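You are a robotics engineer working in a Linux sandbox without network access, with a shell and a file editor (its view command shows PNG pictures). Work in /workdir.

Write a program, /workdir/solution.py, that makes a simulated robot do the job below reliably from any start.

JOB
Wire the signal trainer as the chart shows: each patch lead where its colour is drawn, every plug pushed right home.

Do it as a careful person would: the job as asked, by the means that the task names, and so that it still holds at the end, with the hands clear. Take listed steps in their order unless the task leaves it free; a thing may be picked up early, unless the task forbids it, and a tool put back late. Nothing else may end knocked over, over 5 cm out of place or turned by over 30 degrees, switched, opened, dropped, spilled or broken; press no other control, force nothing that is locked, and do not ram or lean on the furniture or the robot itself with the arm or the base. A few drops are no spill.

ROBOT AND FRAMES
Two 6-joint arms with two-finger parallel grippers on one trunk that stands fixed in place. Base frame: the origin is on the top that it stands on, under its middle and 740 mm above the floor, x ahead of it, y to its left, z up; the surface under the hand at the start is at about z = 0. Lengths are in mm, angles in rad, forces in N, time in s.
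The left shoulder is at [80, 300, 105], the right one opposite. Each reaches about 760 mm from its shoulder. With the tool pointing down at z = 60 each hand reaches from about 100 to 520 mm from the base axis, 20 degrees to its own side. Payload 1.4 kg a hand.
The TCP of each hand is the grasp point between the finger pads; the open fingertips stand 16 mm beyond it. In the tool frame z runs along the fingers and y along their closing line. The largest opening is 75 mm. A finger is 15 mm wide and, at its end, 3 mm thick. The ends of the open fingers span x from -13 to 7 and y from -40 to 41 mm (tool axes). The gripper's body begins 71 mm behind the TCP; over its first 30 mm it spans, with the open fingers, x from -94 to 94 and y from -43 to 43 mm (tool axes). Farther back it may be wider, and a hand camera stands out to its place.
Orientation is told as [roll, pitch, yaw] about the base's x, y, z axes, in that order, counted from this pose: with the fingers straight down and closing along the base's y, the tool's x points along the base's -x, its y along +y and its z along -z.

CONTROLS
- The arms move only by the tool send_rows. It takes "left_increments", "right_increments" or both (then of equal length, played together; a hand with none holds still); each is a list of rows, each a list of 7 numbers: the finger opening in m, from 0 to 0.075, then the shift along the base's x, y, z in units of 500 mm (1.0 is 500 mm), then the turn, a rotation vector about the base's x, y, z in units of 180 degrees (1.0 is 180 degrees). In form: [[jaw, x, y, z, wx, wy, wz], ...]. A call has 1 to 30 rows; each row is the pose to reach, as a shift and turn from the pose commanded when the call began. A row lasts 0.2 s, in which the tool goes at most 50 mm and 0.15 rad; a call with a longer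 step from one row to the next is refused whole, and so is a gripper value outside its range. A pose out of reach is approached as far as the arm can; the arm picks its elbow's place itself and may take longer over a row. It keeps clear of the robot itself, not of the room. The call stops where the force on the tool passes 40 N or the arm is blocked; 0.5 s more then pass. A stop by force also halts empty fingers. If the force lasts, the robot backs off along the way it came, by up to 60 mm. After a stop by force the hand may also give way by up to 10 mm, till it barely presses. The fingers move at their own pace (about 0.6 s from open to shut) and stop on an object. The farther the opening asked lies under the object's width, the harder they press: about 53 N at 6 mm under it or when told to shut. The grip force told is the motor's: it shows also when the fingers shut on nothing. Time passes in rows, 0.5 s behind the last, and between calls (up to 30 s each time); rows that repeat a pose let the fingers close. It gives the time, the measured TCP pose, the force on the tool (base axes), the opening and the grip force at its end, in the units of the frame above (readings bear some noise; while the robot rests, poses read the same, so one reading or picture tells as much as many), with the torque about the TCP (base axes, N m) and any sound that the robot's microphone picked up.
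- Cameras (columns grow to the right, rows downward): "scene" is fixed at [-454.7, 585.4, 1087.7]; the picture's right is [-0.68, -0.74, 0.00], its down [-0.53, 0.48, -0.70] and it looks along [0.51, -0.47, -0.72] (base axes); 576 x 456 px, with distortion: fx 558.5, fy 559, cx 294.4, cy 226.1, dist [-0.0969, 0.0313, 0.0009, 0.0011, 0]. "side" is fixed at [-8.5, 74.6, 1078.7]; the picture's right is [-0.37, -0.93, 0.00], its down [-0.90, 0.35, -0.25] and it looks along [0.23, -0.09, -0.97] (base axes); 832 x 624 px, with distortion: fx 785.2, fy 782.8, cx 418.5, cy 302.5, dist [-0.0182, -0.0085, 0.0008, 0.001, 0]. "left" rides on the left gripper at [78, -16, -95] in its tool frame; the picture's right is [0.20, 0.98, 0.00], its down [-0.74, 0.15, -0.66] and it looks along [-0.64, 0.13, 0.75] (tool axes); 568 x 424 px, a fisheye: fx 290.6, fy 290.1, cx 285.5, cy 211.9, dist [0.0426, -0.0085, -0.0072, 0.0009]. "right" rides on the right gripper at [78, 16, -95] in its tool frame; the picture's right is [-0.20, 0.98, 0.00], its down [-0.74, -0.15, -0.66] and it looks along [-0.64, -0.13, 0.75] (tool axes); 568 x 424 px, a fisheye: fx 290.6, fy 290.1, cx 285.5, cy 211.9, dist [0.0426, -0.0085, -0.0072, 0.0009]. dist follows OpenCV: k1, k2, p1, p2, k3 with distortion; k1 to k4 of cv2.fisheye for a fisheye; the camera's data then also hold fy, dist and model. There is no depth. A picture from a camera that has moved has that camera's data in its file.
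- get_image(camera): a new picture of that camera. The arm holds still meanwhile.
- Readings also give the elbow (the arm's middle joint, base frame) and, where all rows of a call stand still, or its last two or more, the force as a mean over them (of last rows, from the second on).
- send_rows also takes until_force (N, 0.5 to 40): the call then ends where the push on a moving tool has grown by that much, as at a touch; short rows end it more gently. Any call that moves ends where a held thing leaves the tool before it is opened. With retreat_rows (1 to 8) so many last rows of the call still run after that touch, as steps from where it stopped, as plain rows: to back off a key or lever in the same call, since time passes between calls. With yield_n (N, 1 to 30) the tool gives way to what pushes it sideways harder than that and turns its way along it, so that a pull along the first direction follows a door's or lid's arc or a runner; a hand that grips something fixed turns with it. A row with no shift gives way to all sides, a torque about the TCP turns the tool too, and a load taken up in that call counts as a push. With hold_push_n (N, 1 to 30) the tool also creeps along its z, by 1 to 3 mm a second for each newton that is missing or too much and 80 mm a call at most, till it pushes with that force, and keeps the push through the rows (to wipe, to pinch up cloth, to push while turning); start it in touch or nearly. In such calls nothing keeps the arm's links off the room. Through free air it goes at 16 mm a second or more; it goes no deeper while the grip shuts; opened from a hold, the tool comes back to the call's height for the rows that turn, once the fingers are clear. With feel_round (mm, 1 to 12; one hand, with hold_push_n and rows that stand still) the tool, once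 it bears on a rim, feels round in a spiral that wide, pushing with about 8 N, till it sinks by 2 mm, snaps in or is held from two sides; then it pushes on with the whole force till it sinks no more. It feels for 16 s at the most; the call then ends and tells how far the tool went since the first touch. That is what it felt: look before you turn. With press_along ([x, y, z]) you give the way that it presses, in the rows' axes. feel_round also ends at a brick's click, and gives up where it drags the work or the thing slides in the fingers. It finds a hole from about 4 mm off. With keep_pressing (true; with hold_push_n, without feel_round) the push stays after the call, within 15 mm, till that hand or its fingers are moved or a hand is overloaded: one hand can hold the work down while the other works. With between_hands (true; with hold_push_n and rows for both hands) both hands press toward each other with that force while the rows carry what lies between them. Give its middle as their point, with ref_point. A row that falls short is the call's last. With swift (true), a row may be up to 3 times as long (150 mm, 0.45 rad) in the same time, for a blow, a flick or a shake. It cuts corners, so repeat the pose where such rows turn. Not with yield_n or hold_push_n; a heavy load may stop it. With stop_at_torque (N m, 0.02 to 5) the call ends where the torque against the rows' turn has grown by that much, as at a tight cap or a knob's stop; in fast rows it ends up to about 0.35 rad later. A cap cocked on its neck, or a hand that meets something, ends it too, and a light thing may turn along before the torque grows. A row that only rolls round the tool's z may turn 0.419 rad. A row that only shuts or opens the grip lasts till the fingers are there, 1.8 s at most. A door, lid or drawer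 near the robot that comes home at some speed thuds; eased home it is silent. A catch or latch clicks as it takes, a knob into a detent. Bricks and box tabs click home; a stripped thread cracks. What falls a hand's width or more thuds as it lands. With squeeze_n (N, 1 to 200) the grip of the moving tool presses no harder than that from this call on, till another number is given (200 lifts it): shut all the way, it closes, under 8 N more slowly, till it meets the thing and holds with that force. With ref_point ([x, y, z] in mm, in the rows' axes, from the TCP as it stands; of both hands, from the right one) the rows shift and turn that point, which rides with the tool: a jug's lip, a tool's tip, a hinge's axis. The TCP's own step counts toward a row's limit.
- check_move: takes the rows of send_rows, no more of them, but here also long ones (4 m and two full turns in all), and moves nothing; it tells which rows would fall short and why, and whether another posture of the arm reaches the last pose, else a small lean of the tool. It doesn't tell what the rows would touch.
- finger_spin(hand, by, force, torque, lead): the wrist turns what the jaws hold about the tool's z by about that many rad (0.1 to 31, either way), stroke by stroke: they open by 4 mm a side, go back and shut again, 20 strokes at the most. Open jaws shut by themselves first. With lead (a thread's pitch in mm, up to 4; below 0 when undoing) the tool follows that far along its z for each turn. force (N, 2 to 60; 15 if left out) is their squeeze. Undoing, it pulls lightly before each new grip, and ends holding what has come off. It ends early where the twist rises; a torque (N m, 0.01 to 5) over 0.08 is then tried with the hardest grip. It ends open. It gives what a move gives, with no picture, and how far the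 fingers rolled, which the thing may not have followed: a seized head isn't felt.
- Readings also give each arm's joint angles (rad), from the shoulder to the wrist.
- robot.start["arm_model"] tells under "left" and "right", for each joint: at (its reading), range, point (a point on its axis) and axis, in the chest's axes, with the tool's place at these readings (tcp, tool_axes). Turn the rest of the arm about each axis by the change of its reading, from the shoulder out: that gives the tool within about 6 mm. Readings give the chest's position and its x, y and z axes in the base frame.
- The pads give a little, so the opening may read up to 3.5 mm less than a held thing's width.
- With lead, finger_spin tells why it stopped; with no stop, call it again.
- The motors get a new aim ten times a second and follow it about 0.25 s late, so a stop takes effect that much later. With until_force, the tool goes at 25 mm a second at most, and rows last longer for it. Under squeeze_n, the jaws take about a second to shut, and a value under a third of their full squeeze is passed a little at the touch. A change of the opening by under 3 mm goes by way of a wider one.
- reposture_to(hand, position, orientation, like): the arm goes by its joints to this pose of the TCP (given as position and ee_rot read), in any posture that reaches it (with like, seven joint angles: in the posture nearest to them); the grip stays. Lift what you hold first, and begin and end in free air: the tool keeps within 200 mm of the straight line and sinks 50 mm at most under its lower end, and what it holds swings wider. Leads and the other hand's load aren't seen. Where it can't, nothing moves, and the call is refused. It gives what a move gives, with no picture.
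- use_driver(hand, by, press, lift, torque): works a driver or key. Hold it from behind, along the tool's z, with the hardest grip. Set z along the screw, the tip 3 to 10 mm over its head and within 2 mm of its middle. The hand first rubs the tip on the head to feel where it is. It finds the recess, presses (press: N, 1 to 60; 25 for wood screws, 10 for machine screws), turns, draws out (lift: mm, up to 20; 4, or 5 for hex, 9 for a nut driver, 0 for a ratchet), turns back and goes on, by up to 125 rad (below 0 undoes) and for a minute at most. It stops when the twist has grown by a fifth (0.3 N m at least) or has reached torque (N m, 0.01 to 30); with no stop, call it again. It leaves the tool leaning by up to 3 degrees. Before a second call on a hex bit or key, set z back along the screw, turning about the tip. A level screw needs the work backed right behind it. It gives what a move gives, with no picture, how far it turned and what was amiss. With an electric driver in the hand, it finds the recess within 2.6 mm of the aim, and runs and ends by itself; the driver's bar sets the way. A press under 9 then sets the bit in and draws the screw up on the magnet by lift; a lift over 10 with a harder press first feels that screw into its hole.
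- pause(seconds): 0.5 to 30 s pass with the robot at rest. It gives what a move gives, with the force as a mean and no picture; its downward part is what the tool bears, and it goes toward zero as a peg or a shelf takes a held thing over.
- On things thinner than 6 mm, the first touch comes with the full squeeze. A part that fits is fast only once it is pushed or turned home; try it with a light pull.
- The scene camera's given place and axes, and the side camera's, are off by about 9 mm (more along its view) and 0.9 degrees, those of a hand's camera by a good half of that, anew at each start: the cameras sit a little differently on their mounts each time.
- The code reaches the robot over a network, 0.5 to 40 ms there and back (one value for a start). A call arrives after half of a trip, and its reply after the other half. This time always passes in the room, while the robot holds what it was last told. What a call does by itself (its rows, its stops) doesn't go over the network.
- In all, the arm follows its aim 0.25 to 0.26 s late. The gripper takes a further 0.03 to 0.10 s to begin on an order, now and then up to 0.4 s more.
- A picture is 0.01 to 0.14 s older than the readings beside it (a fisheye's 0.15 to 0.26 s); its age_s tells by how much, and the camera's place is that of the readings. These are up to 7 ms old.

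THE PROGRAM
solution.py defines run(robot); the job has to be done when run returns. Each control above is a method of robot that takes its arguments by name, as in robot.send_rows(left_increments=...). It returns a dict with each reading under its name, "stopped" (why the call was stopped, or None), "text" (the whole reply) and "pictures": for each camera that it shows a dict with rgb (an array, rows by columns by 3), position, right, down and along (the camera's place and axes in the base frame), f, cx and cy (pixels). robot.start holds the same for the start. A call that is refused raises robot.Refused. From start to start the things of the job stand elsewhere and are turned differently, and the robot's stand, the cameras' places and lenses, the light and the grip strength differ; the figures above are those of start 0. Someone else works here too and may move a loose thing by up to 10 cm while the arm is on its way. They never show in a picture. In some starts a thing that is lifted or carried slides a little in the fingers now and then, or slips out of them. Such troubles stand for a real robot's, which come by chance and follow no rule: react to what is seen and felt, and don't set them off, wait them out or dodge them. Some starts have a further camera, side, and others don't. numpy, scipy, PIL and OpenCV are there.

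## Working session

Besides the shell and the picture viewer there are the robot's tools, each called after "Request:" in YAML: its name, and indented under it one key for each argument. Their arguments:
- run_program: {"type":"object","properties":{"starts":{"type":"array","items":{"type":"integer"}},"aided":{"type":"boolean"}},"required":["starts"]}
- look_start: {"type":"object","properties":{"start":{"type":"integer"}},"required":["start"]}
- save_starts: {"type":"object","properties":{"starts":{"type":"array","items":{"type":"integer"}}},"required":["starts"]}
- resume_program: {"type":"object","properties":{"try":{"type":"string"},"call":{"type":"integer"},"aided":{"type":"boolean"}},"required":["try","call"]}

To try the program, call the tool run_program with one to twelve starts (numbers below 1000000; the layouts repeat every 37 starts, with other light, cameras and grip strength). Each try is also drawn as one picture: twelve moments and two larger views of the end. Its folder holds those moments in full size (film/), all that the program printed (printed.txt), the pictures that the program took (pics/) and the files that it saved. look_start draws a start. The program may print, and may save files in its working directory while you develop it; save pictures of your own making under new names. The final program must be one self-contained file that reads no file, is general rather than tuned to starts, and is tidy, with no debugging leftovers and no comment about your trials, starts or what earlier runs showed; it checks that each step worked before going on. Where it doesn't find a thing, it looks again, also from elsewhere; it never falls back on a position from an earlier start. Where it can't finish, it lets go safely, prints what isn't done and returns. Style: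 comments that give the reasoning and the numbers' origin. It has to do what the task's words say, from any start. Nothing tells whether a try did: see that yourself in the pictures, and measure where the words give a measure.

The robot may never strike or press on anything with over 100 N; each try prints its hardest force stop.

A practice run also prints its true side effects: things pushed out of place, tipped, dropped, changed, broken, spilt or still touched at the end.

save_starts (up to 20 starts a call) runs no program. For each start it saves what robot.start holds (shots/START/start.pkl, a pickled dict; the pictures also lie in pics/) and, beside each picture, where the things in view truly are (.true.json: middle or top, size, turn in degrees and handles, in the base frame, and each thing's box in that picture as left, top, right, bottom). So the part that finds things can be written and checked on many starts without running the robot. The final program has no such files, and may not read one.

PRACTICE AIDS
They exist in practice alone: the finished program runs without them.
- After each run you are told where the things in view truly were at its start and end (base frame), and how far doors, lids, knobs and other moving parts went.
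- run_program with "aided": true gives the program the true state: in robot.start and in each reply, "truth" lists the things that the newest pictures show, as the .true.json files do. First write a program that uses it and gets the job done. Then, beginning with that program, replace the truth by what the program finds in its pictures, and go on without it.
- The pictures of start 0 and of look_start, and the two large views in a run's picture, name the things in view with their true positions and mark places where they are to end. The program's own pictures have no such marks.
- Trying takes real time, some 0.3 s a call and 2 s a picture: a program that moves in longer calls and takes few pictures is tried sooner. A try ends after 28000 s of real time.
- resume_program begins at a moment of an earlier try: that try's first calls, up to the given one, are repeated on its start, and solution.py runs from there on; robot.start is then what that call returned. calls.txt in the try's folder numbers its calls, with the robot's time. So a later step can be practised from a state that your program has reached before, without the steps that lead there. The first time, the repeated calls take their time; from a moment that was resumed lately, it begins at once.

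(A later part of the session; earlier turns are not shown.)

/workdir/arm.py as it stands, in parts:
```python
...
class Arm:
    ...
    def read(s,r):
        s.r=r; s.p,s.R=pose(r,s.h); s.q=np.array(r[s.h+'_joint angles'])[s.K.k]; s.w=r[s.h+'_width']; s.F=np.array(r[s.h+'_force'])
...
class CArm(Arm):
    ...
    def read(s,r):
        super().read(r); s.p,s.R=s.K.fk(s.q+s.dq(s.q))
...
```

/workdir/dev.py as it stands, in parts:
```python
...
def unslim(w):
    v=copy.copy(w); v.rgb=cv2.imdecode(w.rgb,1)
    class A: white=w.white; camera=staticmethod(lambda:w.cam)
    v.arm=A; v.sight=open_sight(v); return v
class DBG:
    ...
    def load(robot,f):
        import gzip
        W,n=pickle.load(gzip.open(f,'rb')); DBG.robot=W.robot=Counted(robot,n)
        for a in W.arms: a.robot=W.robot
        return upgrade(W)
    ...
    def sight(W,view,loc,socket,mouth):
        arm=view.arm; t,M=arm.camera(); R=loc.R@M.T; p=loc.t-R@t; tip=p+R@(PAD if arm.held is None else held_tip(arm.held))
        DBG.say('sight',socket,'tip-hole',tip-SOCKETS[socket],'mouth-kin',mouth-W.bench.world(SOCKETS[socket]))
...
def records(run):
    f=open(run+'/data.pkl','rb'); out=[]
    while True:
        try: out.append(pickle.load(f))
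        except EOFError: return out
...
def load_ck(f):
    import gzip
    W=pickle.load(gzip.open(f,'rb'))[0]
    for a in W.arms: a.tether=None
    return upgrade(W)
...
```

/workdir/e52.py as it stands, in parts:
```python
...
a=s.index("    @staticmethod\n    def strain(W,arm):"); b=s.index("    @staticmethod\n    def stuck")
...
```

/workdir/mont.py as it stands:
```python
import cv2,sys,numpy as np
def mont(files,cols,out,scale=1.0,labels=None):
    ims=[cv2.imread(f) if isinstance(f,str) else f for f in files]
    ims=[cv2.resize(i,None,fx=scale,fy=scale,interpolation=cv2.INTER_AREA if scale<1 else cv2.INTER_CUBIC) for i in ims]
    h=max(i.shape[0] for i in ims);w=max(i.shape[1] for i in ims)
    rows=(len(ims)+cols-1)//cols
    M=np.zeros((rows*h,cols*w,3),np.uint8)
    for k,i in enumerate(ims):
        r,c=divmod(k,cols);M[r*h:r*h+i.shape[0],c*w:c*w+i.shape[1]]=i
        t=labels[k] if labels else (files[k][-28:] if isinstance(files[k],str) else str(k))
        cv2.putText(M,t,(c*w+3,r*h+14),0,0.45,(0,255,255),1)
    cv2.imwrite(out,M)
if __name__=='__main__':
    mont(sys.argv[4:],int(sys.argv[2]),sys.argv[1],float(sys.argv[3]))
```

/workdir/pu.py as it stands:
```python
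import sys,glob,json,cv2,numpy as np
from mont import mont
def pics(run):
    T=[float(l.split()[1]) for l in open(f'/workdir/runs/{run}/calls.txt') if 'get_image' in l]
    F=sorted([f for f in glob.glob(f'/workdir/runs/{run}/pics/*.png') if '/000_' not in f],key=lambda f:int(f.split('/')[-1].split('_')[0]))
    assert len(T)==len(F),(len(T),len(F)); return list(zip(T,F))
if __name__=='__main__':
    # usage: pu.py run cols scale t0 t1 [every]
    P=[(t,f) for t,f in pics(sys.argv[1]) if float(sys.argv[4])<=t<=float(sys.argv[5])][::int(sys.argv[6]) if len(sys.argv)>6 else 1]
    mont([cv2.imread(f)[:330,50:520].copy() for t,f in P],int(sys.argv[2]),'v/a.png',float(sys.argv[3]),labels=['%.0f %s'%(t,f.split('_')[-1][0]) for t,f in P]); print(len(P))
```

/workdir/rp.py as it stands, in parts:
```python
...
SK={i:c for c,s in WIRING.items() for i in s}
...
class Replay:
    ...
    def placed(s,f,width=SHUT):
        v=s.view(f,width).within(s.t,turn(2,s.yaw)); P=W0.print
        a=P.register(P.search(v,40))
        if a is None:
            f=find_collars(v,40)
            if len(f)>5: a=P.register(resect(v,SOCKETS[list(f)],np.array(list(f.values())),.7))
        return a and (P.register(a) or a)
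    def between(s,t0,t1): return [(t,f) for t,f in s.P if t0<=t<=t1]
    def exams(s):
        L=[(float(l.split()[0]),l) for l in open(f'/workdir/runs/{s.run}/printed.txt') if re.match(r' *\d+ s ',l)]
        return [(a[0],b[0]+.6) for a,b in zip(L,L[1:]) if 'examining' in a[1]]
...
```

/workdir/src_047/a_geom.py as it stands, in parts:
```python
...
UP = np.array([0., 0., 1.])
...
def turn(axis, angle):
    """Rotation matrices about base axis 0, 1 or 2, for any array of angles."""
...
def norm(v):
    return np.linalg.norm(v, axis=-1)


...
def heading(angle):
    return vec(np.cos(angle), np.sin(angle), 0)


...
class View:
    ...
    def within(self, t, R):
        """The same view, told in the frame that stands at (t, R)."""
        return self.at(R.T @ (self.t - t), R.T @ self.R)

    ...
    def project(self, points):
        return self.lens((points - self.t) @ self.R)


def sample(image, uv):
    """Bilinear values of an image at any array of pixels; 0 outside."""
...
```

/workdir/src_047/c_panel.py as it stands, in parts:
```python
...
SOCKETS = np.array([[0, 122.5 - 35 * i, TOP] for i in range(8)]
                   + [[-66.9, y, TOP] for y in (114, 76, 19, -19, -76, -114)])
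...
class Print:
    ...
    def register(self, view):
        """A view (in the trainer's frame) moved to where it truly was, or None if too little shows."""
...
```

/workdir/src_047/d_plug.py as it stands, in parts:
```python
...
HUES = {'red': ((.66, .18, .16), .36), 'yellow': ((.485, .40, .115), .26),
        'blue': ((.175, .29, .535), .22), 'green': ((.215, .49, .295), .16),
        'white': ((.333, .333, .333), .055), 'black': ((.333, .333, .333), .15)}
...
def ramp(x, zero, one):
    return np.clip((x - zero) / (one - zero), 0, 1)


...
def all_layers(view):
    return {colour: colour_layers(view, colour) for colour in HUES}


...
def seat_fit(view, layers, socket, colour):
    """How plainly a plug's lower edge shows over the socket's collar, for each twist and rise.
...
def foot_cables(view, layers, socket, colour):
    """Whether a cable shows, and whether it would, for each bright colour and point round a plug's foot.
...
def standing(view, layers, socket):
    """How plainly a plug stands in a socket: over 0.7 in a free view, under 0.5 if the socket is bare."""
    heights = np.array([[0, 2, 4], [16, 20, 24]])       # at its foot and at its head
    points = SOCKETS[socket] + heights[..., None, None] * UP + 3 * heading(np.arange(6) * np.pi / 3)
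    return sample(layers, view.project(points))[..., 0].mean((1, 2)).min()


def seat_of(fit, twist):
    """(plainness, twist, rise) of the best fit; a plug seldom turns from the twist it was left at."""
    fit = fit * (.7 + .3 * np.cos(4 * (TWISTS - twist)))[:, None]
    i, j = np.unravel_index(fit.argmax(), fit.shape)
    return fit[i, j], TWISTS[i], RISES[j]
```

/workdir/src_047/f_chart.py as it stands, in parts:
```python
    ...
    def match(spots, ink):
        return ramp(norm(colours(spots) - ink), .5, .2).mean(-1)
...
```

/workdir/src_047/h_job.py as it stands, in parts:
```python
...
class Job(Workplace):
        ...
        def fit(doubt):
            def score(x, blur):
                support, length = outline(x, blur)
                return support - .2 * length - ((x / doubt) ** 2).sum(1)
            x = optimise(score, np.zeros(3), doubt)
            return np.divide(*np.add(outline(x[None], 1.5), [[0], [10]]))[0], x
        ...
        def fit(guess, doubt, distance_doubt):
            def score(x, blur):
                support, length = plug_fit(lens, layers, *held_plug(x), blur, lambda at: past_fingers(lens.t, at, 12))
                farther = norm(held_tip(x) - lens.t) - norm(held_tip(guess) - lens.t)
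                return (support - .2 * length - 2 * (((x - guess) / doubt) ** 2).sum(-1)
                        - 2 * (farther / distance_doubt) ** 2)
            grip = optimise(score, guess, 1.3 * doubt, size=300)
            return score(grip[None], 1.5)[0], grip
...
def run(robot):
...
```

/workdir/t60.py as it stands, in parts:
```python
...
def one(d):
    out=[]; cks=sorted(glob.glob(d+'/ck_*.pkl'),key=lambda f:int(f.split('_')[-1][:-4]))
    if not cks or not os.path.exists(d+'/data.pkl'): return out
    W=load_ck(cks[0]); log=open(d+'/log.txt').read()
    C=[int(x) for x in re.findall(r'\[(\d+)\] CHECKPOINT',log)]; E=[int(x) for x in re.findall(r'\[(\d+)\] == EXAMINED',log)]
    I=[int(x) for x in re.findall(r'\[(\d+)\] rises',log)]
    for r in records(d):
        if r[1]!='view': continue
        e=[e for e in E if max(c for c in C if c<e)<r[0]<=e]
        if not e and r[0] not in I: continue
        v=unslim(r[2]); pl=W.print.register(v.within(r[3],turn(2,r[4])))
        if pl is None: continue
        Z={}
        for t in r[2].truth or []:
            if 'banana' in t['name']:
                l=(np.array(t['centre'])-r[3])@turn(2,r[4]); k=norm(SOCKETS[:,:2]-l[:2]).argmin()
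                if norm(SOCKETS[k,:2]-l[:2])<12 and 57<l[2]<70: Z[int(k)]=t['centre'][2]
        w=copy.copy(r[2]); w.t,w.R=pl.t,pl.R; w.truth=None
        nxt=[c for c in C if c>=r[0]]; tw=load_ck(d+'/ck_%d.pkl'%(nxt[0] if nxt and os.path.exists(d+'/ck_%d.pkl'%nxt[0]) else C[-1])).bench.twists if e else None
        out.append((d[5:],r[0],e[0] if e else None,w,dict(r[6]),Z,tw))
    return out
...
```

```bash
cd /workdir && cat > t97.py <<'EOF'
from dev import *
import re,sys
from multiprocessing import Pool
def one(d):
    L=open(d+'/log.txt').read().split('\n'); close={}; out=[]
    V=[(r[0],r[2].truth,r[3],r[4]) for r in records(d) if r[1]=='view']
    def z(call,s,c,back=60):
        for n,T,t,yaw in V[::-1]:
            if n<=call and n>call-back and T:
                at=t+turn(2,yaw)@SOCKETS[s]
                for x in T:
                    if x['name']==c+' banana plug' and norm((x['centre']-at)[:2])<14: return x['centre'][2]
    for k,l in enumerate(L):
        m=re.match(r'\[(\d+)\] == SEATED (\w+) (\d+)',l)
        if m:
            s=int(m[3]); r=re.match(r'\[\d+\] rises %d:(-?[\d.]+)/(\d+)'%s,L[k-1]); close[s]=(m[2],float(r[1]) if r else None,int(r[2]) if r else 0,z(int(m[1]),s,m[2],2))
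        m=re.match(r'\[(\d+)\] == EXAMINED (\d+) (.*)',l)
        if m:
            for s,e in eval(m[3]).items():
                if s in close: out.append((d[-11:],int(m[1]),s,close[s],e,z(int(m[1]),s,close[s][0])))
    return out
if __name__=='__main__':
    O=sum(Pool(2).map(one,sorted(glob.glob('/workdir/runs/04[4-6]_start*'))),[]); pickle.dump(O,open('exam.pkl','wb'))
    print(len(O),collections.Counter(o[-1] for o in O))
    for o in O:
        r=o[4][1]
        if o[-1] and 62<=o[-1]<70 or len(r) and sorted(r)[(len(r)-1)//3]>1.4 or int(o[4][2][1:])>88 and (not r or np.median(r)>1.3): print(*o)
EOF
time python3 t97.py | cut -c1-170
```

```text
535 Counter({60.0: 384, None: 119, 63.0: 14, 62.0: 9, 61.0: 8, 69.0: 1})
044_start39 1399 3 ('yellow', None, 0, 60.0) (10, [6.25], 'g77') 60.0
044_start40 836 3 ('yellow', None, 0, 62.0) (10, [2.75, 4.0, 2.75], 'g95') 63.0
044_start42 803 5 ('white', None, 0, 60.0) (9, [1.0, 6.0, 4.0, 7.0], 'b77') 60.0
044_start48 1325 3 ('yellow', 6.0, 37, 62.0) (10, [3.5, 3.5, 3.0, 5.0, 3.0], 'r93') 63.0
044_start48 1325 9 ('blue', None, 0, 63.0) (9, [2.0, 3.0, 2.75, 2.5, 1.75, 1.0, 2.75, 2.75, 2.0], 'y95') 63.0
044_start48 1325 5 ('white', None, 0, 60.0) (9, [4.75, 7.0, 7.0], 'b72') 60.0
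044_start48 1512 3 ('yellow', None, 0, 62.0) (10, [2.0, 4.5, 4.5, 2.25], 'r94') 62.0
044_start48 1635 3 ('yellow', 6.8, 19, 62.0) (10, [2.0, 2.0, 1.5], 'r89') 62.0
044_start61 1053 3 ('yellow', 3.8, 19, 62.0) (10, [3.75, 2.75, 2.5, 4.5], 'r89') 63.0
044_start61 1194 2 ('green', -0.2, 50, 60.0) (10, [1.5], 'y85') 60.0
044_start61 1194 3 ('yellow', 3.2, 18, 63.0) (10, [3.5, 3.25, 3.25, 4.0], 'r93') 63.0
044_start61 1420 3 ('yellow', 3.2, 13, 63.0) (10, [4.25, 3.0, 4.25, 3.0], 'r89') 63.0
044_start61 1535 0 ('red', 0.8, 38, 60.0) (10, [1.5], 'y50') 60.0
044_start62 857 5 ('white', 3.2, 83, 63.0) (7, [2.75, 4.0, 3.75, 4.75], 'b93') 63.0
045_start41 1779 13 ('black', 0.2, 53, None) (10, [1.5], 'r8') None
045_start56 1080 7 ('black', -0.2, 62, None) (10, [1.5], 'r22') None
045_start60 1117 12 ('white', 1.2, 31, 60.0) (9, [2.0, 2.0, 1.5, 0.0, 2.25], 'y57') 60.0
045_start76 967 0 ('red', 7.0, 31, 60.0) (10, [1.75], 'r50') 60.0
045_start77 766 12 ('white', -0.5, 78, 60.0) (0, [5.25, 4.0], 'g68') None
045_start83 817 9 ('blue', 1.0, 97, 62.0) (9, [1.75, 3.0, 2.5, 1.75, 1.25, 2.5, 1.5, 2.75, 2.75, 2.5, 2.0], 'r95') 63.0
045_start83 913 9 ('blue', 1.2, 96, 62.0) (9, [1.5, 1.75, 1.0, 3.25], 'r89') 62.0
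045_start85 913 0 ('red', 1.5, 55, 62.0) (9, [2.25, 2.25, 2.5], 'y94') 63.0
045_start85 1001 0 ('red', 1.2, 53, 62.0) (9, [1.75, 1.25], 'y89') 62.0
045_start98 910 12 ('white', -0.5, 78, 60.0) (9, [2.25, 1.5, 1.75], 'r50') 60.0
46_start114 882 3 ('yellow', 3.8, 23, 60.0) (10, [], 'g91') 60.0
46_start132 1104 10 ('red', 1.2, 68, 62.0) (9, [1.75, 2.25, 2.25, 1.0, 2.25, 2.0, 2.0, 2.5], 'g91') 63.0
046_start44 1475 2 ('green', -1.0, 69, 61.0) (10, [1.5, 2.25, 1.25, 2.75], 'g85') 62.0
046_start44 1475 3 ('yellow', -0.8, 29, 60.0) (10, [4.0], 'y77') 60.0
046_start44 1475 9 ('blue', 0.0, 97, 60.0) (9, [1.25, 2.0, 1.5, 3.75, 1.75, 1.75, 1.25, 3.5, 0.75], 'r94') 62.0
046_start45 842 3 ('yellow', 0.5, 39, None) (10, [1.5, 3.0, 1.5], 'g85') None
046_start54 931 5 ('white', 2.5, 18, 63.0) (10, [4.0, 3.25, 3.75, 3.75, 3.75, 3.0], 'b91') 63.0
046_start54 981 5 ('white', None, 0, 62.0) (9, [1.25, 1.25], 'b89') 62.0
046_start54 1047 5 ('white', 2.5, 11, 61.0) (9, [4.5, 3.75, 2.75, 2.25], 'b89') 62.0
046_start54 1111 5 ('white', 4.5, 28, 63.0) (9, [4.75, 4.0, 4.5, 3.75], 'b91') 63.0
046_start54 1176 5 ('white', 1.5, 21, 60.0) (9, [3.5, 2.25, 2.5, 2.0], 'b89') 61.0
046_start54 1299 5 ('white', 1.5, 21, 60.0) (9, [3.5, 1.25, 3.25, 3.75, -1.0], 'b95') 62.0
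046_start57 1067 3 ('yellow', None, 0, 60.0) (10, [], 'r89') 60.0
046_start59 1030 8 ('yellow', 1.0, 80, 61.0) (10, [3.25, 2.5, 2.0, 2.75, 1.75, 2.75], 'r77') 63.0
046_start59 1030 5 ('white', None, 0, 60.0) (9, [4.75], 'b54') 60.0
046_start63 1080 10 ('red', 0.2, 65, 60.0) (9, [1.5], 'r50') 60.0
046_start63 1080 9 ('blue', 0.8, 94, 62.0) (10, [1.75, 1.75, 2.25, 1.75, 4.0, 1.75, 1.25, 2.0, 1.5, 1.25], 'r95') 63.0
046_start63 1324 11 ('green', 0.8, 66, 60.0) (0, [], 'g50') 69.0
046_start78 1058 12 ('white', 1.5, 78, None) (7, [1.75, 3.75, 1.5], 'r50') None
046_start78 1500 12 ('white', 0.5, 81, None) (9, [2.0, 2.75, 2.25], 'r50') None
real	0m3.486s
user	0m1.968s
sys	0m3.690s
```

```bash
cd /workdir && cat > t98.py <<'EOF'
from rp import *
from mont import mont
def crops(run,i,span,n=5):
    R=Replay(run); out=[]
    for t,f in R.between(*span):
        v=R.placed(f)
        if v is None or not sample(v.sight,v.project(SOCKETS[i]+np.outer([0,26],UP))).all(): continue
        u=v.project(SOCKETS[i]+7*UP).astype(int); w=int(.15*290*200/norm(v.t-SOCKETS[i])*1.3)
        im=cv2.resize(cv2.getRectSubPix(v.rgb[...,::-1].copy(),(w,w),tuple(map(float,u))),(230,230),interpolation=cv2.INTER_CUBIC)
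        pl,_,ri=seat_of(seat_fit(v,all_layers(v),i,SK[i]),0.)
        out.append((pl,np.clip(im*1.4,0,255).astype(np.uint8),'%s %.0f r %.1f/%d'%(run[9:],t,ri,100*pl)))
    out=sorted(out,key=lambda o:-o[0])[:n]
    return out+[(0,np.zeros((230,230,3),np.uint8),'')]*(n-len(out))
if __name__=='__main__':
    from multiprocessing import Pool
    J=eval(sys.argv[1]); O=sum(Pool(2).starmap(crops,[(*j,6) for j in J]),[])
    mont([o[1] for o in O],6,'v/a.png',1.,labels=[o[2] for o in O])
EOF
time python3 t98.py "[('047_start28',5,(1470,1795)),('047_start30',2,(1679,1757)),('047_start30',0,(1670,1805)),('047_start33',9,(1150,1295)),('047_start33',13,(1150,1350))]"; grep -n "examining\|proud" runs/047_start33/printed.txt
```

```text
31: 1201 s  examining the plugs
32: 1279 s  the plug in MOTOR - stands proud; seating it anew
35: 1335 s  the plug in LAMP - stands proud; seating it anew
38: 1387 s  examining the plugs
real	1m10.549s
user	1m55.786s
sys	0m7.492s
```

View /workdir/v/a.png

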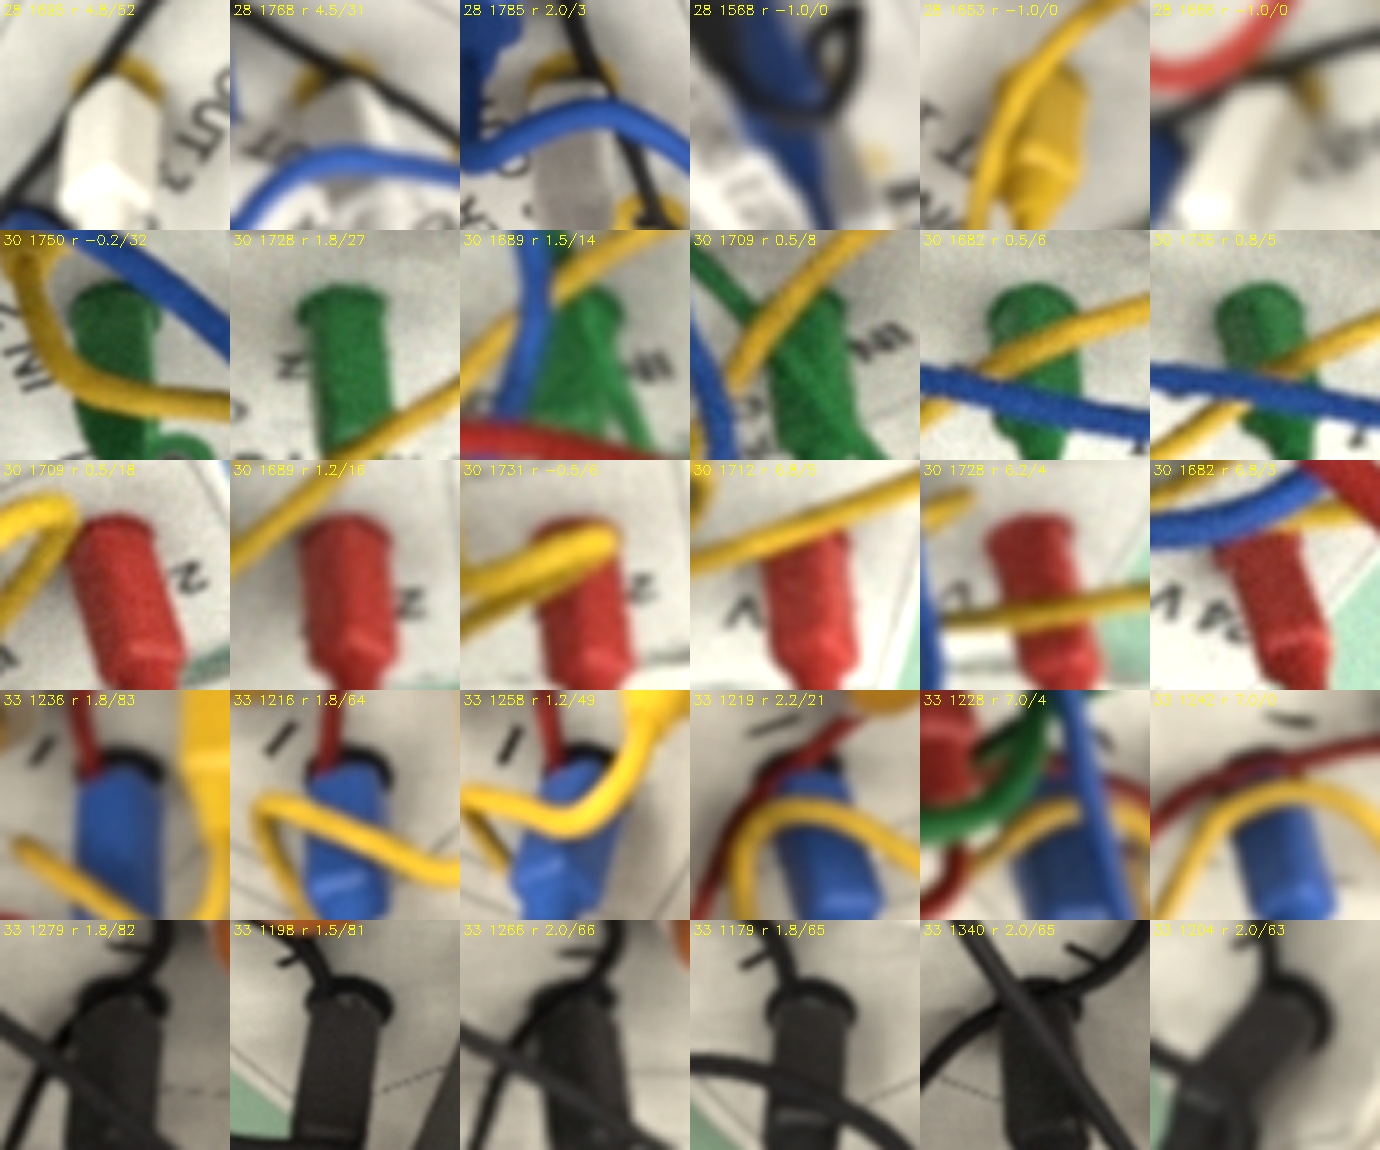

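```bash
cd /workdir; ls -lt *.pkl /tmp/*.pkl 2>/dev/null | head -12; grep -ln "foot_cables\|seat_fit" t*.py p*.py | tr '\n' ' '
```

```text
-rw-r--r-- 1 agent agent     54617 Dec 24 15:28 exam.pkl
-rw-r--r-- 1 agent agent 214522934 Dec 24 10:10 sights.pkl
-rw-r--r-- 1 agent agent  11474012 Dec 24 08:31 hug.pkl
-rw-r--r-- 1 agent agent 225147794 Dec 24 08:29 placed.pkl
-rw-r--r-- 1 agent agent     16110 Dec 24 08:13 twists.pkl
-rw-r--r-- 1 agent agent     40866 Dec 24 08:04 snaps.pkl
-rw-r--r-- 1 agent agent     19450 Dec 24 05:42 firsts.pkl
-rw-r--r-- 1 agent agent   6106622 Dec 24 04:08 seatfits.pkl
-rw-r--r-- 1 agent agent 137065802 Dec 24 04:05 seats.pkl
-rw-r--r-- 1 agent agent  89770066 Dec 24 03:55 hovers.pkl
-rw-r--r-- 1 agent agent  38371627 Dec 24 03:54 homes.pkl
t41.py t62.py t95.py t98.py 
```

```bash
cd /workdir && grep -n "def slim" -A10 dev.py | cut -c1-200; cat > t99.py <<'EOF'
import os; os.environ['OMP_NUM_THREADS']='1'; os.environ['OPENBLAS_NUM_THREADS']='1'
from rp import *
cv2.setNumThreads(1)
from multiprocessing import Pool
def pack(v,L,socks,tw):
    out={}
    for i,c in socks.items():
        if not sample(v.sight,v.project(SOCKETS[i][None])).all(): continue
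        u=np.round(v.project(SOCKETS[i]+8*UP)).astype(int); w=50
        cut=lambda a:np.pad(a,((w,w),(w,w))+((0,0),)*(a.ndim-2))[u[1]:u[1]+2*w,u[0]:u[0]+2*w].copy()
        if not(0<=u[0]<568 and 0<=u[1]<424): continue
        s=copy.copy(v); s.picture=None; s.arm=None; s.truth=None; s.rgb=cut(v.rgb); s.sight=cut(v.sight).astype(np.uint8); s.centre=v.centre-u+w
        out[i]=(s,(cut(np.dstack([L[k][...,0] for k in HUES]))*255).astype(np.uint8),cut(L['red'][...,1]).astype(np.float16),tw.get(i,0.))
    return out
def old(d):
    L=open(d+'/log.txt').read(); out=[]
    ex=[(int(m[1]),int(m[2]),eval(m[3])) for m in re.finditer(r'\[(\d+)\] == EXAMINED (\d+) (.*)',L)]
    if not ex: return []
    cks=sorted(int(f.split('_')[-1][:-4]) for f in glob.glob(d+'/ck_*')); R=[r for r in records(d) if r[1]=='view']
    for call,n,e in ex:
        W=load_ck(d+'/ck_%d.pkl'%max(c for c in cks if c<call)); socks={i:SK[i] for i in e}; views=[]
        for r in [r for r in R if r[0]<=call][-n:] if n else []:
            v=unslim(r[2]); p=W.print.register(v.within(r[3],turn(2,r[4])))
            if p: views.append(pack(p,all_layers(p),socks,W.bench.twists))
        for i in socks: out.append((d[-11:],call,i,[v[i] for v in views if i in v]))
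    return out
def new(run):
    R=Replay(run); out=[]
    for t0,t1 in R.exams()[:2 if run[-3:]!='t28' else 1]:
        P=[R.placed(f) for t,f in R.between(t0,t1)]; views=[pack(p,all_layers(p),SK,{}) for p in P if p]
        for i in SK: out.append((run,int(t0),i,[v[i] for v in views if i in v]))
    return out
def job(d): return new(d) if d[:3]=='047' else old(d)
if __name__=='__main__':
    J=['047_start152','047_start30','047_start28','047_start33']+sorted(glob.glob('/workdir/runs/04[4-6]_start*'))
    O=sum(Pool(2).map(job,J,1),[]); pickle.dump(O,open('exviews.pkl','wb')); print(len(O),sum(len(o[3]) for o in O))
EOF
time python3 t99.py; ls -l exviews.pkl
```

```text
31:def slim(v):
32-    w=copy.copy(v); w.picture=None; w.hand=v.arm.hand; w.white=v.arm.white; w.cam=v.arm.camera(); w.arm=None; w.sight=None; w.rgb=cv2.imencode('.png',v.rgb)[1]; return w
33-def unslim(w):
34-    v=copy.copy(w); v.rgb=cv2.imdecode(w.rgb,1)
35-    class A: white=w.white; camera=staticmethod(lambda:w.cam)
36-    v.arm=A; v.sight=open_sight(v); return v
37-class DBG:
38-    robot=None; read=[]; gauge={}; spent=np.zeros(2); t0=time.time()
39-    @staticmethod
40-    def begin(robot): DBG.robot=Counted(robot); return DBG.robot
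41-    @staticmethod
639 8582
-rw-r--r-- 1 agent agent 1033438479 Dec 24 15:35 exviews.pkl
real	4m30.779s
user	8m29.525s
sys	0m8.451s
```

```bash
cd /workdir && free -g | head -2; cat > t100.py <<'EOF'
import os; os.environ['OMP_NUM_THREADS']='1'
from rp import *
cv2.setNumThreads(1)
from multiprocessing import Pool
O=pickle.load(open('exviews.pkl','rb'))
Z={(o[0],o[1],o[2]):o[-1] for o in pickle.load(open('exam.pkl','rb'))}
EYE={('047_start152',1399,2):62,('047_start28',1647,5):63,('047_start33',1201,9):63,('047_start33',1201,13):63}
def lay(p):
    s,F,S,tw=p; s=copy.copy(s); s.sight=s.sight.astype(np.float32)
    return s,{c:np.dstack([F[...,k]/np.float32(255),S.astype(np.float32)]) for k,c in enumerate(HUES)},tw
RAD=np.array([7.,8.5,10.,12.,14.])
def feats(k):
    run,call,i,views=O[k]; out=[]
    for p in views:
        v,L,tw=lay(p); fit=seat_fit(v,L,i,SK[i])
        ring=SOCKETS[i]+RAD[:,None,None]*heading(np.arange(24)*np.pi/12)+2.5*UP; uv=v.project(ring)
        out.append(dict(eye=v.t-SOCKETS[i],fit=fit.astype(np.float16),seat=seat_of(fit,tw),cab=foot_cables(v,L,i,SK[i]),st=standing(v,L[SK[i]],i),
            free=sample(v.sight,v.project(SOCKETS[i]+np.outer([0,26],UP))).all(),
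            ring=np.array([sample(L[c],uv)[...,0] for c in HUES]).astype(np.float16),sight=sample(v.sight,uv)>0))
    z=EYE.get((run,call,i),60) if run[:3]=='047' else Z.get((run,call,i))
    return run,call,i,z,out
if __name__=='__main__':
    F=Pool(2).map(feats,range(len(O)),10); pickle.dump(F,open('exfeat.pkl','wb'))
EOF
time python3 t100.py; cat > t101.py <<'EOF'
from rp import *
F=pickle.load(open('exfeat.pkl','rb'))
def rule(i,V):
    r=[v['seat'][2] for v in V if v['seat'][0]>.25 and v['seat'][2]<5.5]
    c=sum((v['cab'] for v in V),np.zeros((2,4,1))); t=((c[0]+.4)/(c[1]+.8)).max()
    if t>.88: return (not r or np.median(r)>1.3),t
    return len(r)>(t<.75) and sorted(r)[(len(r)-1)//3]>1.4+.5*(SK[i]=='white'),t
if __name__=='__main__':
  for run,call,i,z,V in F:
    p,t=rule(i,V)
    if p or (z and z>=62): print(run,call,i,SK[i][:3],z,'PROUD' if p else 'missed','t%.2f'%t,len(V),' '.join('%.1f/%d'%(v['seat'][2],v['seat'][0]*100) for v in sorted(V,key=lambda v:-v['seat'][0])[:8] if v['seat'][0]>.12))
EOF
python3 t101.py
```

```text
               total        used        free      shared  buff/cache   available
Mem:               3           0           2           0           1           3
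047_start152 1255 2 gre 60 PROUD t0.86 16 3.2/66 3.2/63 2.8/30 0.0/24
047_start152 1399 2 gre 62 missed t0.78 3 0.5/37 2.2/31 2.2/18
047_start30 1679 0 red 60 PROUD t0.92 14 0.5/18 1.2/16
047_start30 1679 2 gre 60 PROUD t0.78 14 1.8/27 1.5/14
047_start28 1647 5 whi 63 PROUD t0.50 14 4.8/52 4.5/31
047_start33 1201 9 blu 63 PROUD t0.91 16 1.8/83 1.8/64 1.2/49 2.2/21
047_start33 1201 13 bla 63 PROUD t0.50 12 1.8/82 2.0/66 2.0/63 1.8/49 2.8/13
047_start33 1387 7 bla 60 PROUD t0.78 5 2.8/30 1.8/25
044_start40 836 3 yel 63.0 PROUD t0.95 11 2.8/81 2.8/51 4.0/49 2.0/19
044_start48 1325 3 yel 63.0 PROUD t0.86 16 3.0/58 3.5/36 3.5/34 3.0/31 5.0/25 3.8/12
044_start48 1325 9 blu 63.0 PROUD t0.95 16 1.8/94 3.0/87 1.0/84 2.5/68 2.8/62 2.5/43 1.8/43 2.8/33
044_start48 1325 5 whi 60.0 PROUD t0.80 14 4.8/70 7.0/37 7.0/26 4.0/18
044_start48 1512 3 yel 62.0 PROUD t0.94 13 2.2/55 2.0/50 4.5/26 4.2/25 3.8/24 2.5/19
044_start48 1635 0 red 60.0 PROUD t0.78 16 1.5/25 0.5/24 0.8/22 0.5/18
044_start48 1635 3 yel 62.0 PROUD t0.90 16 2.0/55 2.0/46 1.5/38 3.0/20 1.2/20 1.8/18 0.2/17 7.0/13
044_start61 1053 3 yel 63.0 PROUD t0.95 11 2.5/52 3.5/41 4.2/40 2.5/36
044_start61 1194 2 gre 60.0 PROUD t0.86 15 1.5/27 0.0/21 0.8/17 0.8/14
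044_start61 1194 3 yel 63.0 PROUD t0.92 14 3.5/58 3.2/36 4.0/29 3.2/28
044_start61 1420 3 yel 63.0 PROUD t0.89 17 3.0/50 3.0/50 4.0/43 4.2/28 7.0/19
044_start62 857 5 whi 63.0 PROUD t0.93 14 3.8/88 3.8/65 2.8/58 4.8/46 1.0/15
045_start41 832 13 bla None PROUD t0.50 3 2.0/53 1.8/51 2.5/39
045_start77 766 5 whi None PROUD t0.78 6 4.5/27
045_start77 766 12 whi None PROUD t0.68 6 6.0/62 5.2/50 4.0/31
045_start83 817 9 blu 63.0 PROUD t0.96 16 1.5/94 1.8/93 1.2/91 2.5/86 1.8/83 2.8/83 2.5/82 2.0/72
045_start83 913 9 blu 62.0 PROUD t0.89 5 1.5/85 1.0/85 1.8/43 3.2/33
045_start85 913 0 red 63.0 PROUD t0.95 11 2.2/57 2.5/46 2.2/34 3.8/19 2.0/18
045_start85 1001 0 red 62.0 PROUD t0.89 3 1.2/26 1.8/25
46_start114 882 3 yel 60.0 PROUD t0.92 18 -0.5/21 7.0/16 -0.5/15 0.2/13
46_start132 1104 10 red 63.0 PROUD t0.92 19 2.2/68 2.0/58 2.2/52 2.0/47 1.8/34 2.5/30 2.2/27 1.0/27
046_start44 1475 2 gre 62.0 missed t0.86 16 1.2/83 1.5/36 2.8/34 1.8/14
046_start44 1475 3 yel 60.0 PROUD t0.78 17 4.0/25 2.2/12
046_start44 1475 9 blu 62.0 PROUD t0.95 17 1.8/97 1.2/97 0.8/95 1.5/93 2.0/84 3.5/63 3.8/51 1.2/34
046_start45 842 3 yel None PROUD t0.86 15 6.5/55 3.0/48 1.5/34 1.5/31 4.5/17 1.5/15 1.2/13
046_start54 931 5 whi 63.0 PROUD t0.92 19 4.0/84 3.8/82 3.2/75 3.0/67 3.8/58 3.8/57 7.0/27 5.5/16
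046_start54 981 5 whi 62.0 missed t0.89 3 7.0/67 1.2/48 1.2/41
046_start54 1047 5 whi 62.0 PROUD t0.89 4 3.8/51 2.2/40 2.8/35 4.5/26
046_start54 1111 5 whi 63.0 PROUD t0.92 5 7.0/89 3.8/89 4.0/55 4.5/44 4.8/41
046_start54 1176 5 whi 61.0 PROUD t0.89 5 2.0/89 5.8/88 2.5/51 2.2/44 3.5/39
046_start54 1299 5 whi 62.0 PROUD t0.95 19 5.8/93 -1.0/85 3.8/80 3.5/80 3.2/79 7.0/40
046_start57 1067 3 yel 60.0 PROUD t0.89 16 7.0/29 0.8/22 0.2/22 1.5/20 6.2/15
046_start59 1030 8 yel 63.0 PROUD t0.78 15 2.0/101 1.8/95 2.5/81 2.8/72 3.2/69 2.8/56 2.8/16
046_start63 1080 9 blu 63.0 PROUD t0.95 20 1.8/95 1.8/94 1.2/91 1.5/88 1.8/78 1.2/59 1.8/47 2.2/36
046_start63 1324 11 gre 69.0 missed t0.50 5 
046_start78 745 13 bla None PROUD t0.22 6 2.0/48 1.5/43 1.5/41 2.2/35
046_start78 1500 12 whi None PROUD t0.50 5 2.2/85 2.8/47 2.0/36
real	0m31.942s
user	0m59.198s
sys	0m1.015s
```

```bash
cd /workdir && cat > t102.py <<'EOF'
from t101 import *
rows=[]
for run,call,i,z,V in F:
    p,t=rule(i,V); s=np.array([v['seat'] for v in V]).reshape(-1,3)
    w=ramp(s[:,0],.12,.5)*(s[:,2]<5.5); g=np.clip((s[:,2]-1.2-.5*(SK[i]=='white'))/.6,-1,1)
    S=(w*g).sum()
    if S>-.1 and w.sum()>0 and (S>.15 or t>.8) or (z and z>=62): rows.append((S,w.sum(),t,run,call,i,z,p,' '.join('%.1f/%d'%(v['seat'][2],v['seat'][0]*100) for v in sorted(V,key=lambda v:-v['seat'][0])[:6] if v['seat'][0]>.12)))
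for S,w,t,run,call,i,z,p,txt in sorted(rows): print('%5.2f w%4.1f t%.2f'%(S,w,t),run,call,i,SK[i][:3],z,'P' if p else '-',txt)
W=np.array([(ramp(np.array([v['seat'][0]*(v['seat'][2]<5.5) for v in V]),.12,.5).sum(),i) for run,call,i,z,V in F if len(V)>8])
for i in SK: print(i,np.percentile(W[W[:,1]==i,0],[10,30,50]).round(1),end='; ')
EOF
python3 t102.py
```

```text
-1.29 w 1.7 t0.89 046_start54 981 5 whi 62.0 - 7.0/67 1.2/48 1.2/41
-0.10 w 0.3 t0.86 045_start56 1080 0 red None - 1.0/19 1.0/16 2.2/12
-0.09 w 0.3 t0.86 045_start38 1255 0 red 60.0 - 5.5/28 1.0/19 1.0/14
-0.09 w 0.7 t0.86 044_start42 803 2 gre 60.0 - 0.8/24 1.5/24 7.0/19
 0.00 w 0.0 t0.50 046_start63 1324 11 gre 69.0 - 
 0.02 w 1.3 t0.78 047_start152 1399 2 gre 62 - 0.5/37 2.2/31 2.2/18
 0.07 w 0.6 t0.86 044_start42 803 0 red 60.0 - 1.0/24 1.5/17 3.2/14 2.2/13
 0.17 w 0.8 t0.78 046_start57 1110 3 yel 60.0 - 5.8/32 2.8/29 0.8/26
 0.17 w 3.1 t0.22 045_start76 967 13 bla None - 1.2/52 0.5/36 1.2/33 1.5/29 2.2/28 5.8/16
 0.17 w 0.2 t0.86 047_start33 1387 9 blu 60 - 2.5/18
 0.19 w 0.2 t0.11 047_start28 1647 13 bla 60 - 5.8/16 5.2/16 2.0/15
 0.21 w 0.7 t0.50 044_start61 1535 0 red 60.0 - 1.5/30 1.2/19 0.5/13 0.5/12
 0.21 w 4.6 t0.50 045_start76 967 9 blu 60.0 - 0.8/84 1.0/75 1.8/58 1.2/55 1.5/33 2.8/12
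 0.22 w 0.3 t0.24 046_start78 745 7 bla None - 2.5/19 1.5/14
 0.23 w 1.0 t0.65 045_start41 1779 0 red None - 1.2/27 1.0/20 2.0/18 1.5/18
 0.24 w 0.2 t0.86 044_start61 1535 3 yel 60.0 - 7.0/22 4.5/21 6.0/13
 0.24 w 0.7 t0.50 046_start63 1080 2 gre 60.0 - 1.2/24 1.8/21 1.0/15 1.5/14
 0.25 w 2.5 t0.50 045_start98 910 12 whi 60.0 - 1.8/61 1.5/59 2.2/32
 0.26 w 1.0 t0.50 046_start45 842 0 red None - 1.2/26 1.0/23 1.8/18 3.2/18
 0.30 w 2.4 t0.50 046_start45 842 7 bla None - 1.2/57 1.8/41 0.8/36 6.5/31
 0.35 w 0.3 t0.78 046_start44 1475 3 yel 60.0 P 4.0/25 2.2/12
 0.35 w 0.7 t0.89 045_start85 1001 0 red 62.0 P 1.2/26 1.8/25
 0.38 w 3.3 t0.59 046_start59 1030 2 gre 60.0 - 5.2/53 1.0/42 1.5/41 0.5/34 0.5/17
 0.39 w 0.4 t0.78 045_start77 766 5 whi None P 4.5/27
 0.40 w 1.3 t0.50 046_start63 1080 10 red 60.0 - 1.5/26 1.2/24 1.2/23 1.2/17 4.0/15 1.2/13
 0.40 w 0.5 t0.78 047_start30 1679 2 gre 60 P 1.8/27 1.5/14
 0.42 w 2.7 t0.50 046_start63 1164 9 blu 60.0 - 1.0/77 1.2/52 1.8/39
 0.42 w 0.6 t0.78 044_start42 904 2 gre 60.0 - 2.8/23 3.8/17 1.2/15 0.0/13
 0.54 w 1.5 t0.86 045_start41 1779 2 gre None - 2.0/82 0.2/29 7.0/15
 0.55 w 1.0 t0.22 045_start56 1080 7 bla None - 1.5/29 3.8/22 2.8/16 0.8/16
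 0.60 w 1.5 t0.50 046_start63 1080 7 bla None - 1.8/30 1.2/27 1.5/26 1.0/21
 0.67 w 0.7 t0.50 045_start76 967 0 red 60.0 - 1.8/39
 0.70 w 1.8 t0.50 046_start45 842 13 bla None - 0.8/34 2.0/32 3.8/25 7.0/23 4.5/22 1.0/14
 0.70 w 1.5 t0.63 045_start41 1779 3 yel None - 1.8/36 2.2/30 0.5/26 7.0/13
 0.81 w 4.0 t0.22 045_start41 944 13 bla None - 1.0/55 1.5/53 1.0/51 2.5/49
 0.82 w 0.8 t0.78 047_start33 1387 7 bla 60 P 2.8/30 1.8/25
 0.98 w 1.0 t0.54 046_start59 1030 5 whi 60.0 - 4.8/43 4.5/18
 1.00 w 1.0 t0.50 046_start44 797 5 whi None - 4.8/56
 1.06 w 1.9 t0.50 046_start78 1058 12 whi None - 3.8/67 1.8/29 1.8/29 0.8/12
 1.07 w 2.3 t0.86 046_start44 1475 2 gre 62.0 - 1.2/83 1.5/36 2.8/34 1.8/14
 1.18 w 1.2 t0.80 044_start48 1325 5 whi 60.0 P 4.8/70 7.0/37 7.0/26 4.0/18
 1.49 w 3.4 t0.89 045_start83 913 9 blu 62.0 P 1.5/85 1.0/85 1.8/43 3.2/33
 1.51 w 1.5 t0.50 047_start28 1647 5 whi 63 P 4.8/52 4.5/31
 1.51 w 1.5 t0.68 045_start77 766 12 whi None P 6.0/62 5.2/50 4.0/31
 1.71 w 2.3 t0.86 046_start45 842 3 yel None P 6.5/55 3.0/48 1.5/34 1.5/31 4.5/17 1.5/15
 1.73 w 3.1 t0.50 047_start28 1647 6 blu 60 - 1.2/67 4.8/54 1.8/37 1.2/30
 2.00 w 4.0 t0.95 046_start54 1299 5 whi 62.0 P 5.8/93 -1.0/85 3.8/80 3.5/80 3.2/79 7.0/40
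 2.16 w 2.8 t0.86 047_start152 1255 2 gre 60 P 3.2/66 3.2/63 2.8/30 0.0/24
 2.16 w 3.2 t0.91 047_start33 1201 9 blu 63 P 1.8/83 1.8/64 1.2/49 2.2/21
 2.17 w 2.6 t0.50 046_start78 1500 12 whi None P 2.2/85 2.8/47 2.0/36
 2.39 w 3.2 t0.22 046_start78 745 13 bla None P 2.0/48 1.5/43 1.5/41 2.2/35
 2.42 w 7.0 t0.50 046_start63 1080 6 blu 61.0 - 1.0/84 1.2/83 1.2/75 1.2/72 1.5/65 2.2/54
 2.52 w 3.4 t0.90 044_start48 1635 3 yel 62.0 P 2.0/55 2.0/46 1.5/38 3.0/20 1.2/20 1.8/18
 2.53 w 2.5 t0.92 044_start61 1194 3 yel 63.0 P 3.5/58 3.2/36 4.0/29 3.2/28
 2.63 w 2.7 t0.50 045_start41 832 13 bla None P 2.0/53 1.8/51 2.5/39
 2.69 w 2.8 t0.89 046_start54 1047 5 whi 62.0 P 3.8/51 2.2/40 2.8/35 4.5/26
 2.88 w 2.9 t0.95 045_start85 913 0 red 63.0 P 2.2/57 2.5/46 2.2/34 3.8/19 2.0/18
 3.01 w 3.6 t0.89 046_start54 1176 5 whi 61.0 P 2.0/89 5.8/88 2.5/51 2.2/44 3.5/39
 3.10 w 3.1 t0.86 044_start48 1325 3 yel 63.0 P 3.0/58 3.5/36 3.5/34 3.0/31 5.0/25 3.8/12
 3.16 w 3.2 t0.95 044_start61 1053 3 yel 63.0 P 2.5/52 3.5/41 4.2/40 2.5/36
 3.18 w 3.2 t0.95 044_start40 836 3 yel 63.0 P 2.8/81 2.8/51 4.0/49 2.0/19
 3.25 w 3.2 t0.89 044_start61 1420 3 yel 63.0 P 3.0/50 3.0/50 4.0/43 4.2/28 7.0/19
 3.28 w 3.3 t0.94 044_start48 1512 3 yel 62.0 P 2.2/55 2.0/50 4.5/26 4.2/25 3.8/24 2.5/19
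 3.61 w 3.6 t0.92 046_start54 1111 5 whi 63.0 P 7.0/89 3.8/89 4.0/55 4.5/44 4.8/41
 3.82 w 4.0 t0.93 044_start62 857 5 whi 63.0 P 3.8/88 3.8/65 2.8/58 4.8/46 1.0/15
 3.86 w 4.0 t0.50 047_start33 1201 13 bla 63 P 1.8/82 2.0/66 2.0/63 1.8/49 2.8/13
 4.25 w 8.1 t0.95 046_start44 1475 9 blu 62.0 P 1.8/97 1.2/97 0.8/95 1.5/93 2.0/84 3.5/63
 5.24 w 5.8 t0.92 46_start132 1104 10 red 63.0 P 2.2/68 2.0/58 2.2/52 2.0/47 1.8/34 2.5/30
 5.89 w 8.6 t0.95 046_start63 1080 9 blu 63.0 P 1.8/95 1.8/94 1.2/91 1.5/88 1.8/78 1.2/59
 6.00 w 6.0 t0.92 046_start54 931 5 whi 63.0 P 4.0/84 3.8/82 3.2/75 3.0/67 3.8/58 3.8/57
 6.04 w 6.1 t0.78 046_start59 1030 8 yel 63.0 P 2.0/101 1.8/95 2.5/81 2.8/72 3.2/69 2.8/56
 6.17 w 7.7 t0.95 044_start48 1325 9 blu 63.0 P 1.8/94 3.0/87 1.0/84 2.5/68 2.8/62 2.5/43
 9.37 w11.0 t0.96 045_start83 817 9 blu 63.0 P 1.5/94 1.8/93 1.2/91 2.5/86 1.8/83 2.8/83
0 [0.2 0.6 1. ]; 10 [0.8 1.4 2.1]; 3 [0.2 0.4 1.1]; 8 [3.8 5.1 6. ]; 6 [2.4 3.5 4.4]; 9 [4.  5.5 6.7]; 2 [0.2 0.7 1.3]; 11 [3.1 5.6 6.8]; 5 [1.5 2.5 3.1]; 12 [3.1 4.2 5.6]; 7 [1.2 1.6 2.4]; 13 [1.8 2.6 3.3]; 
```

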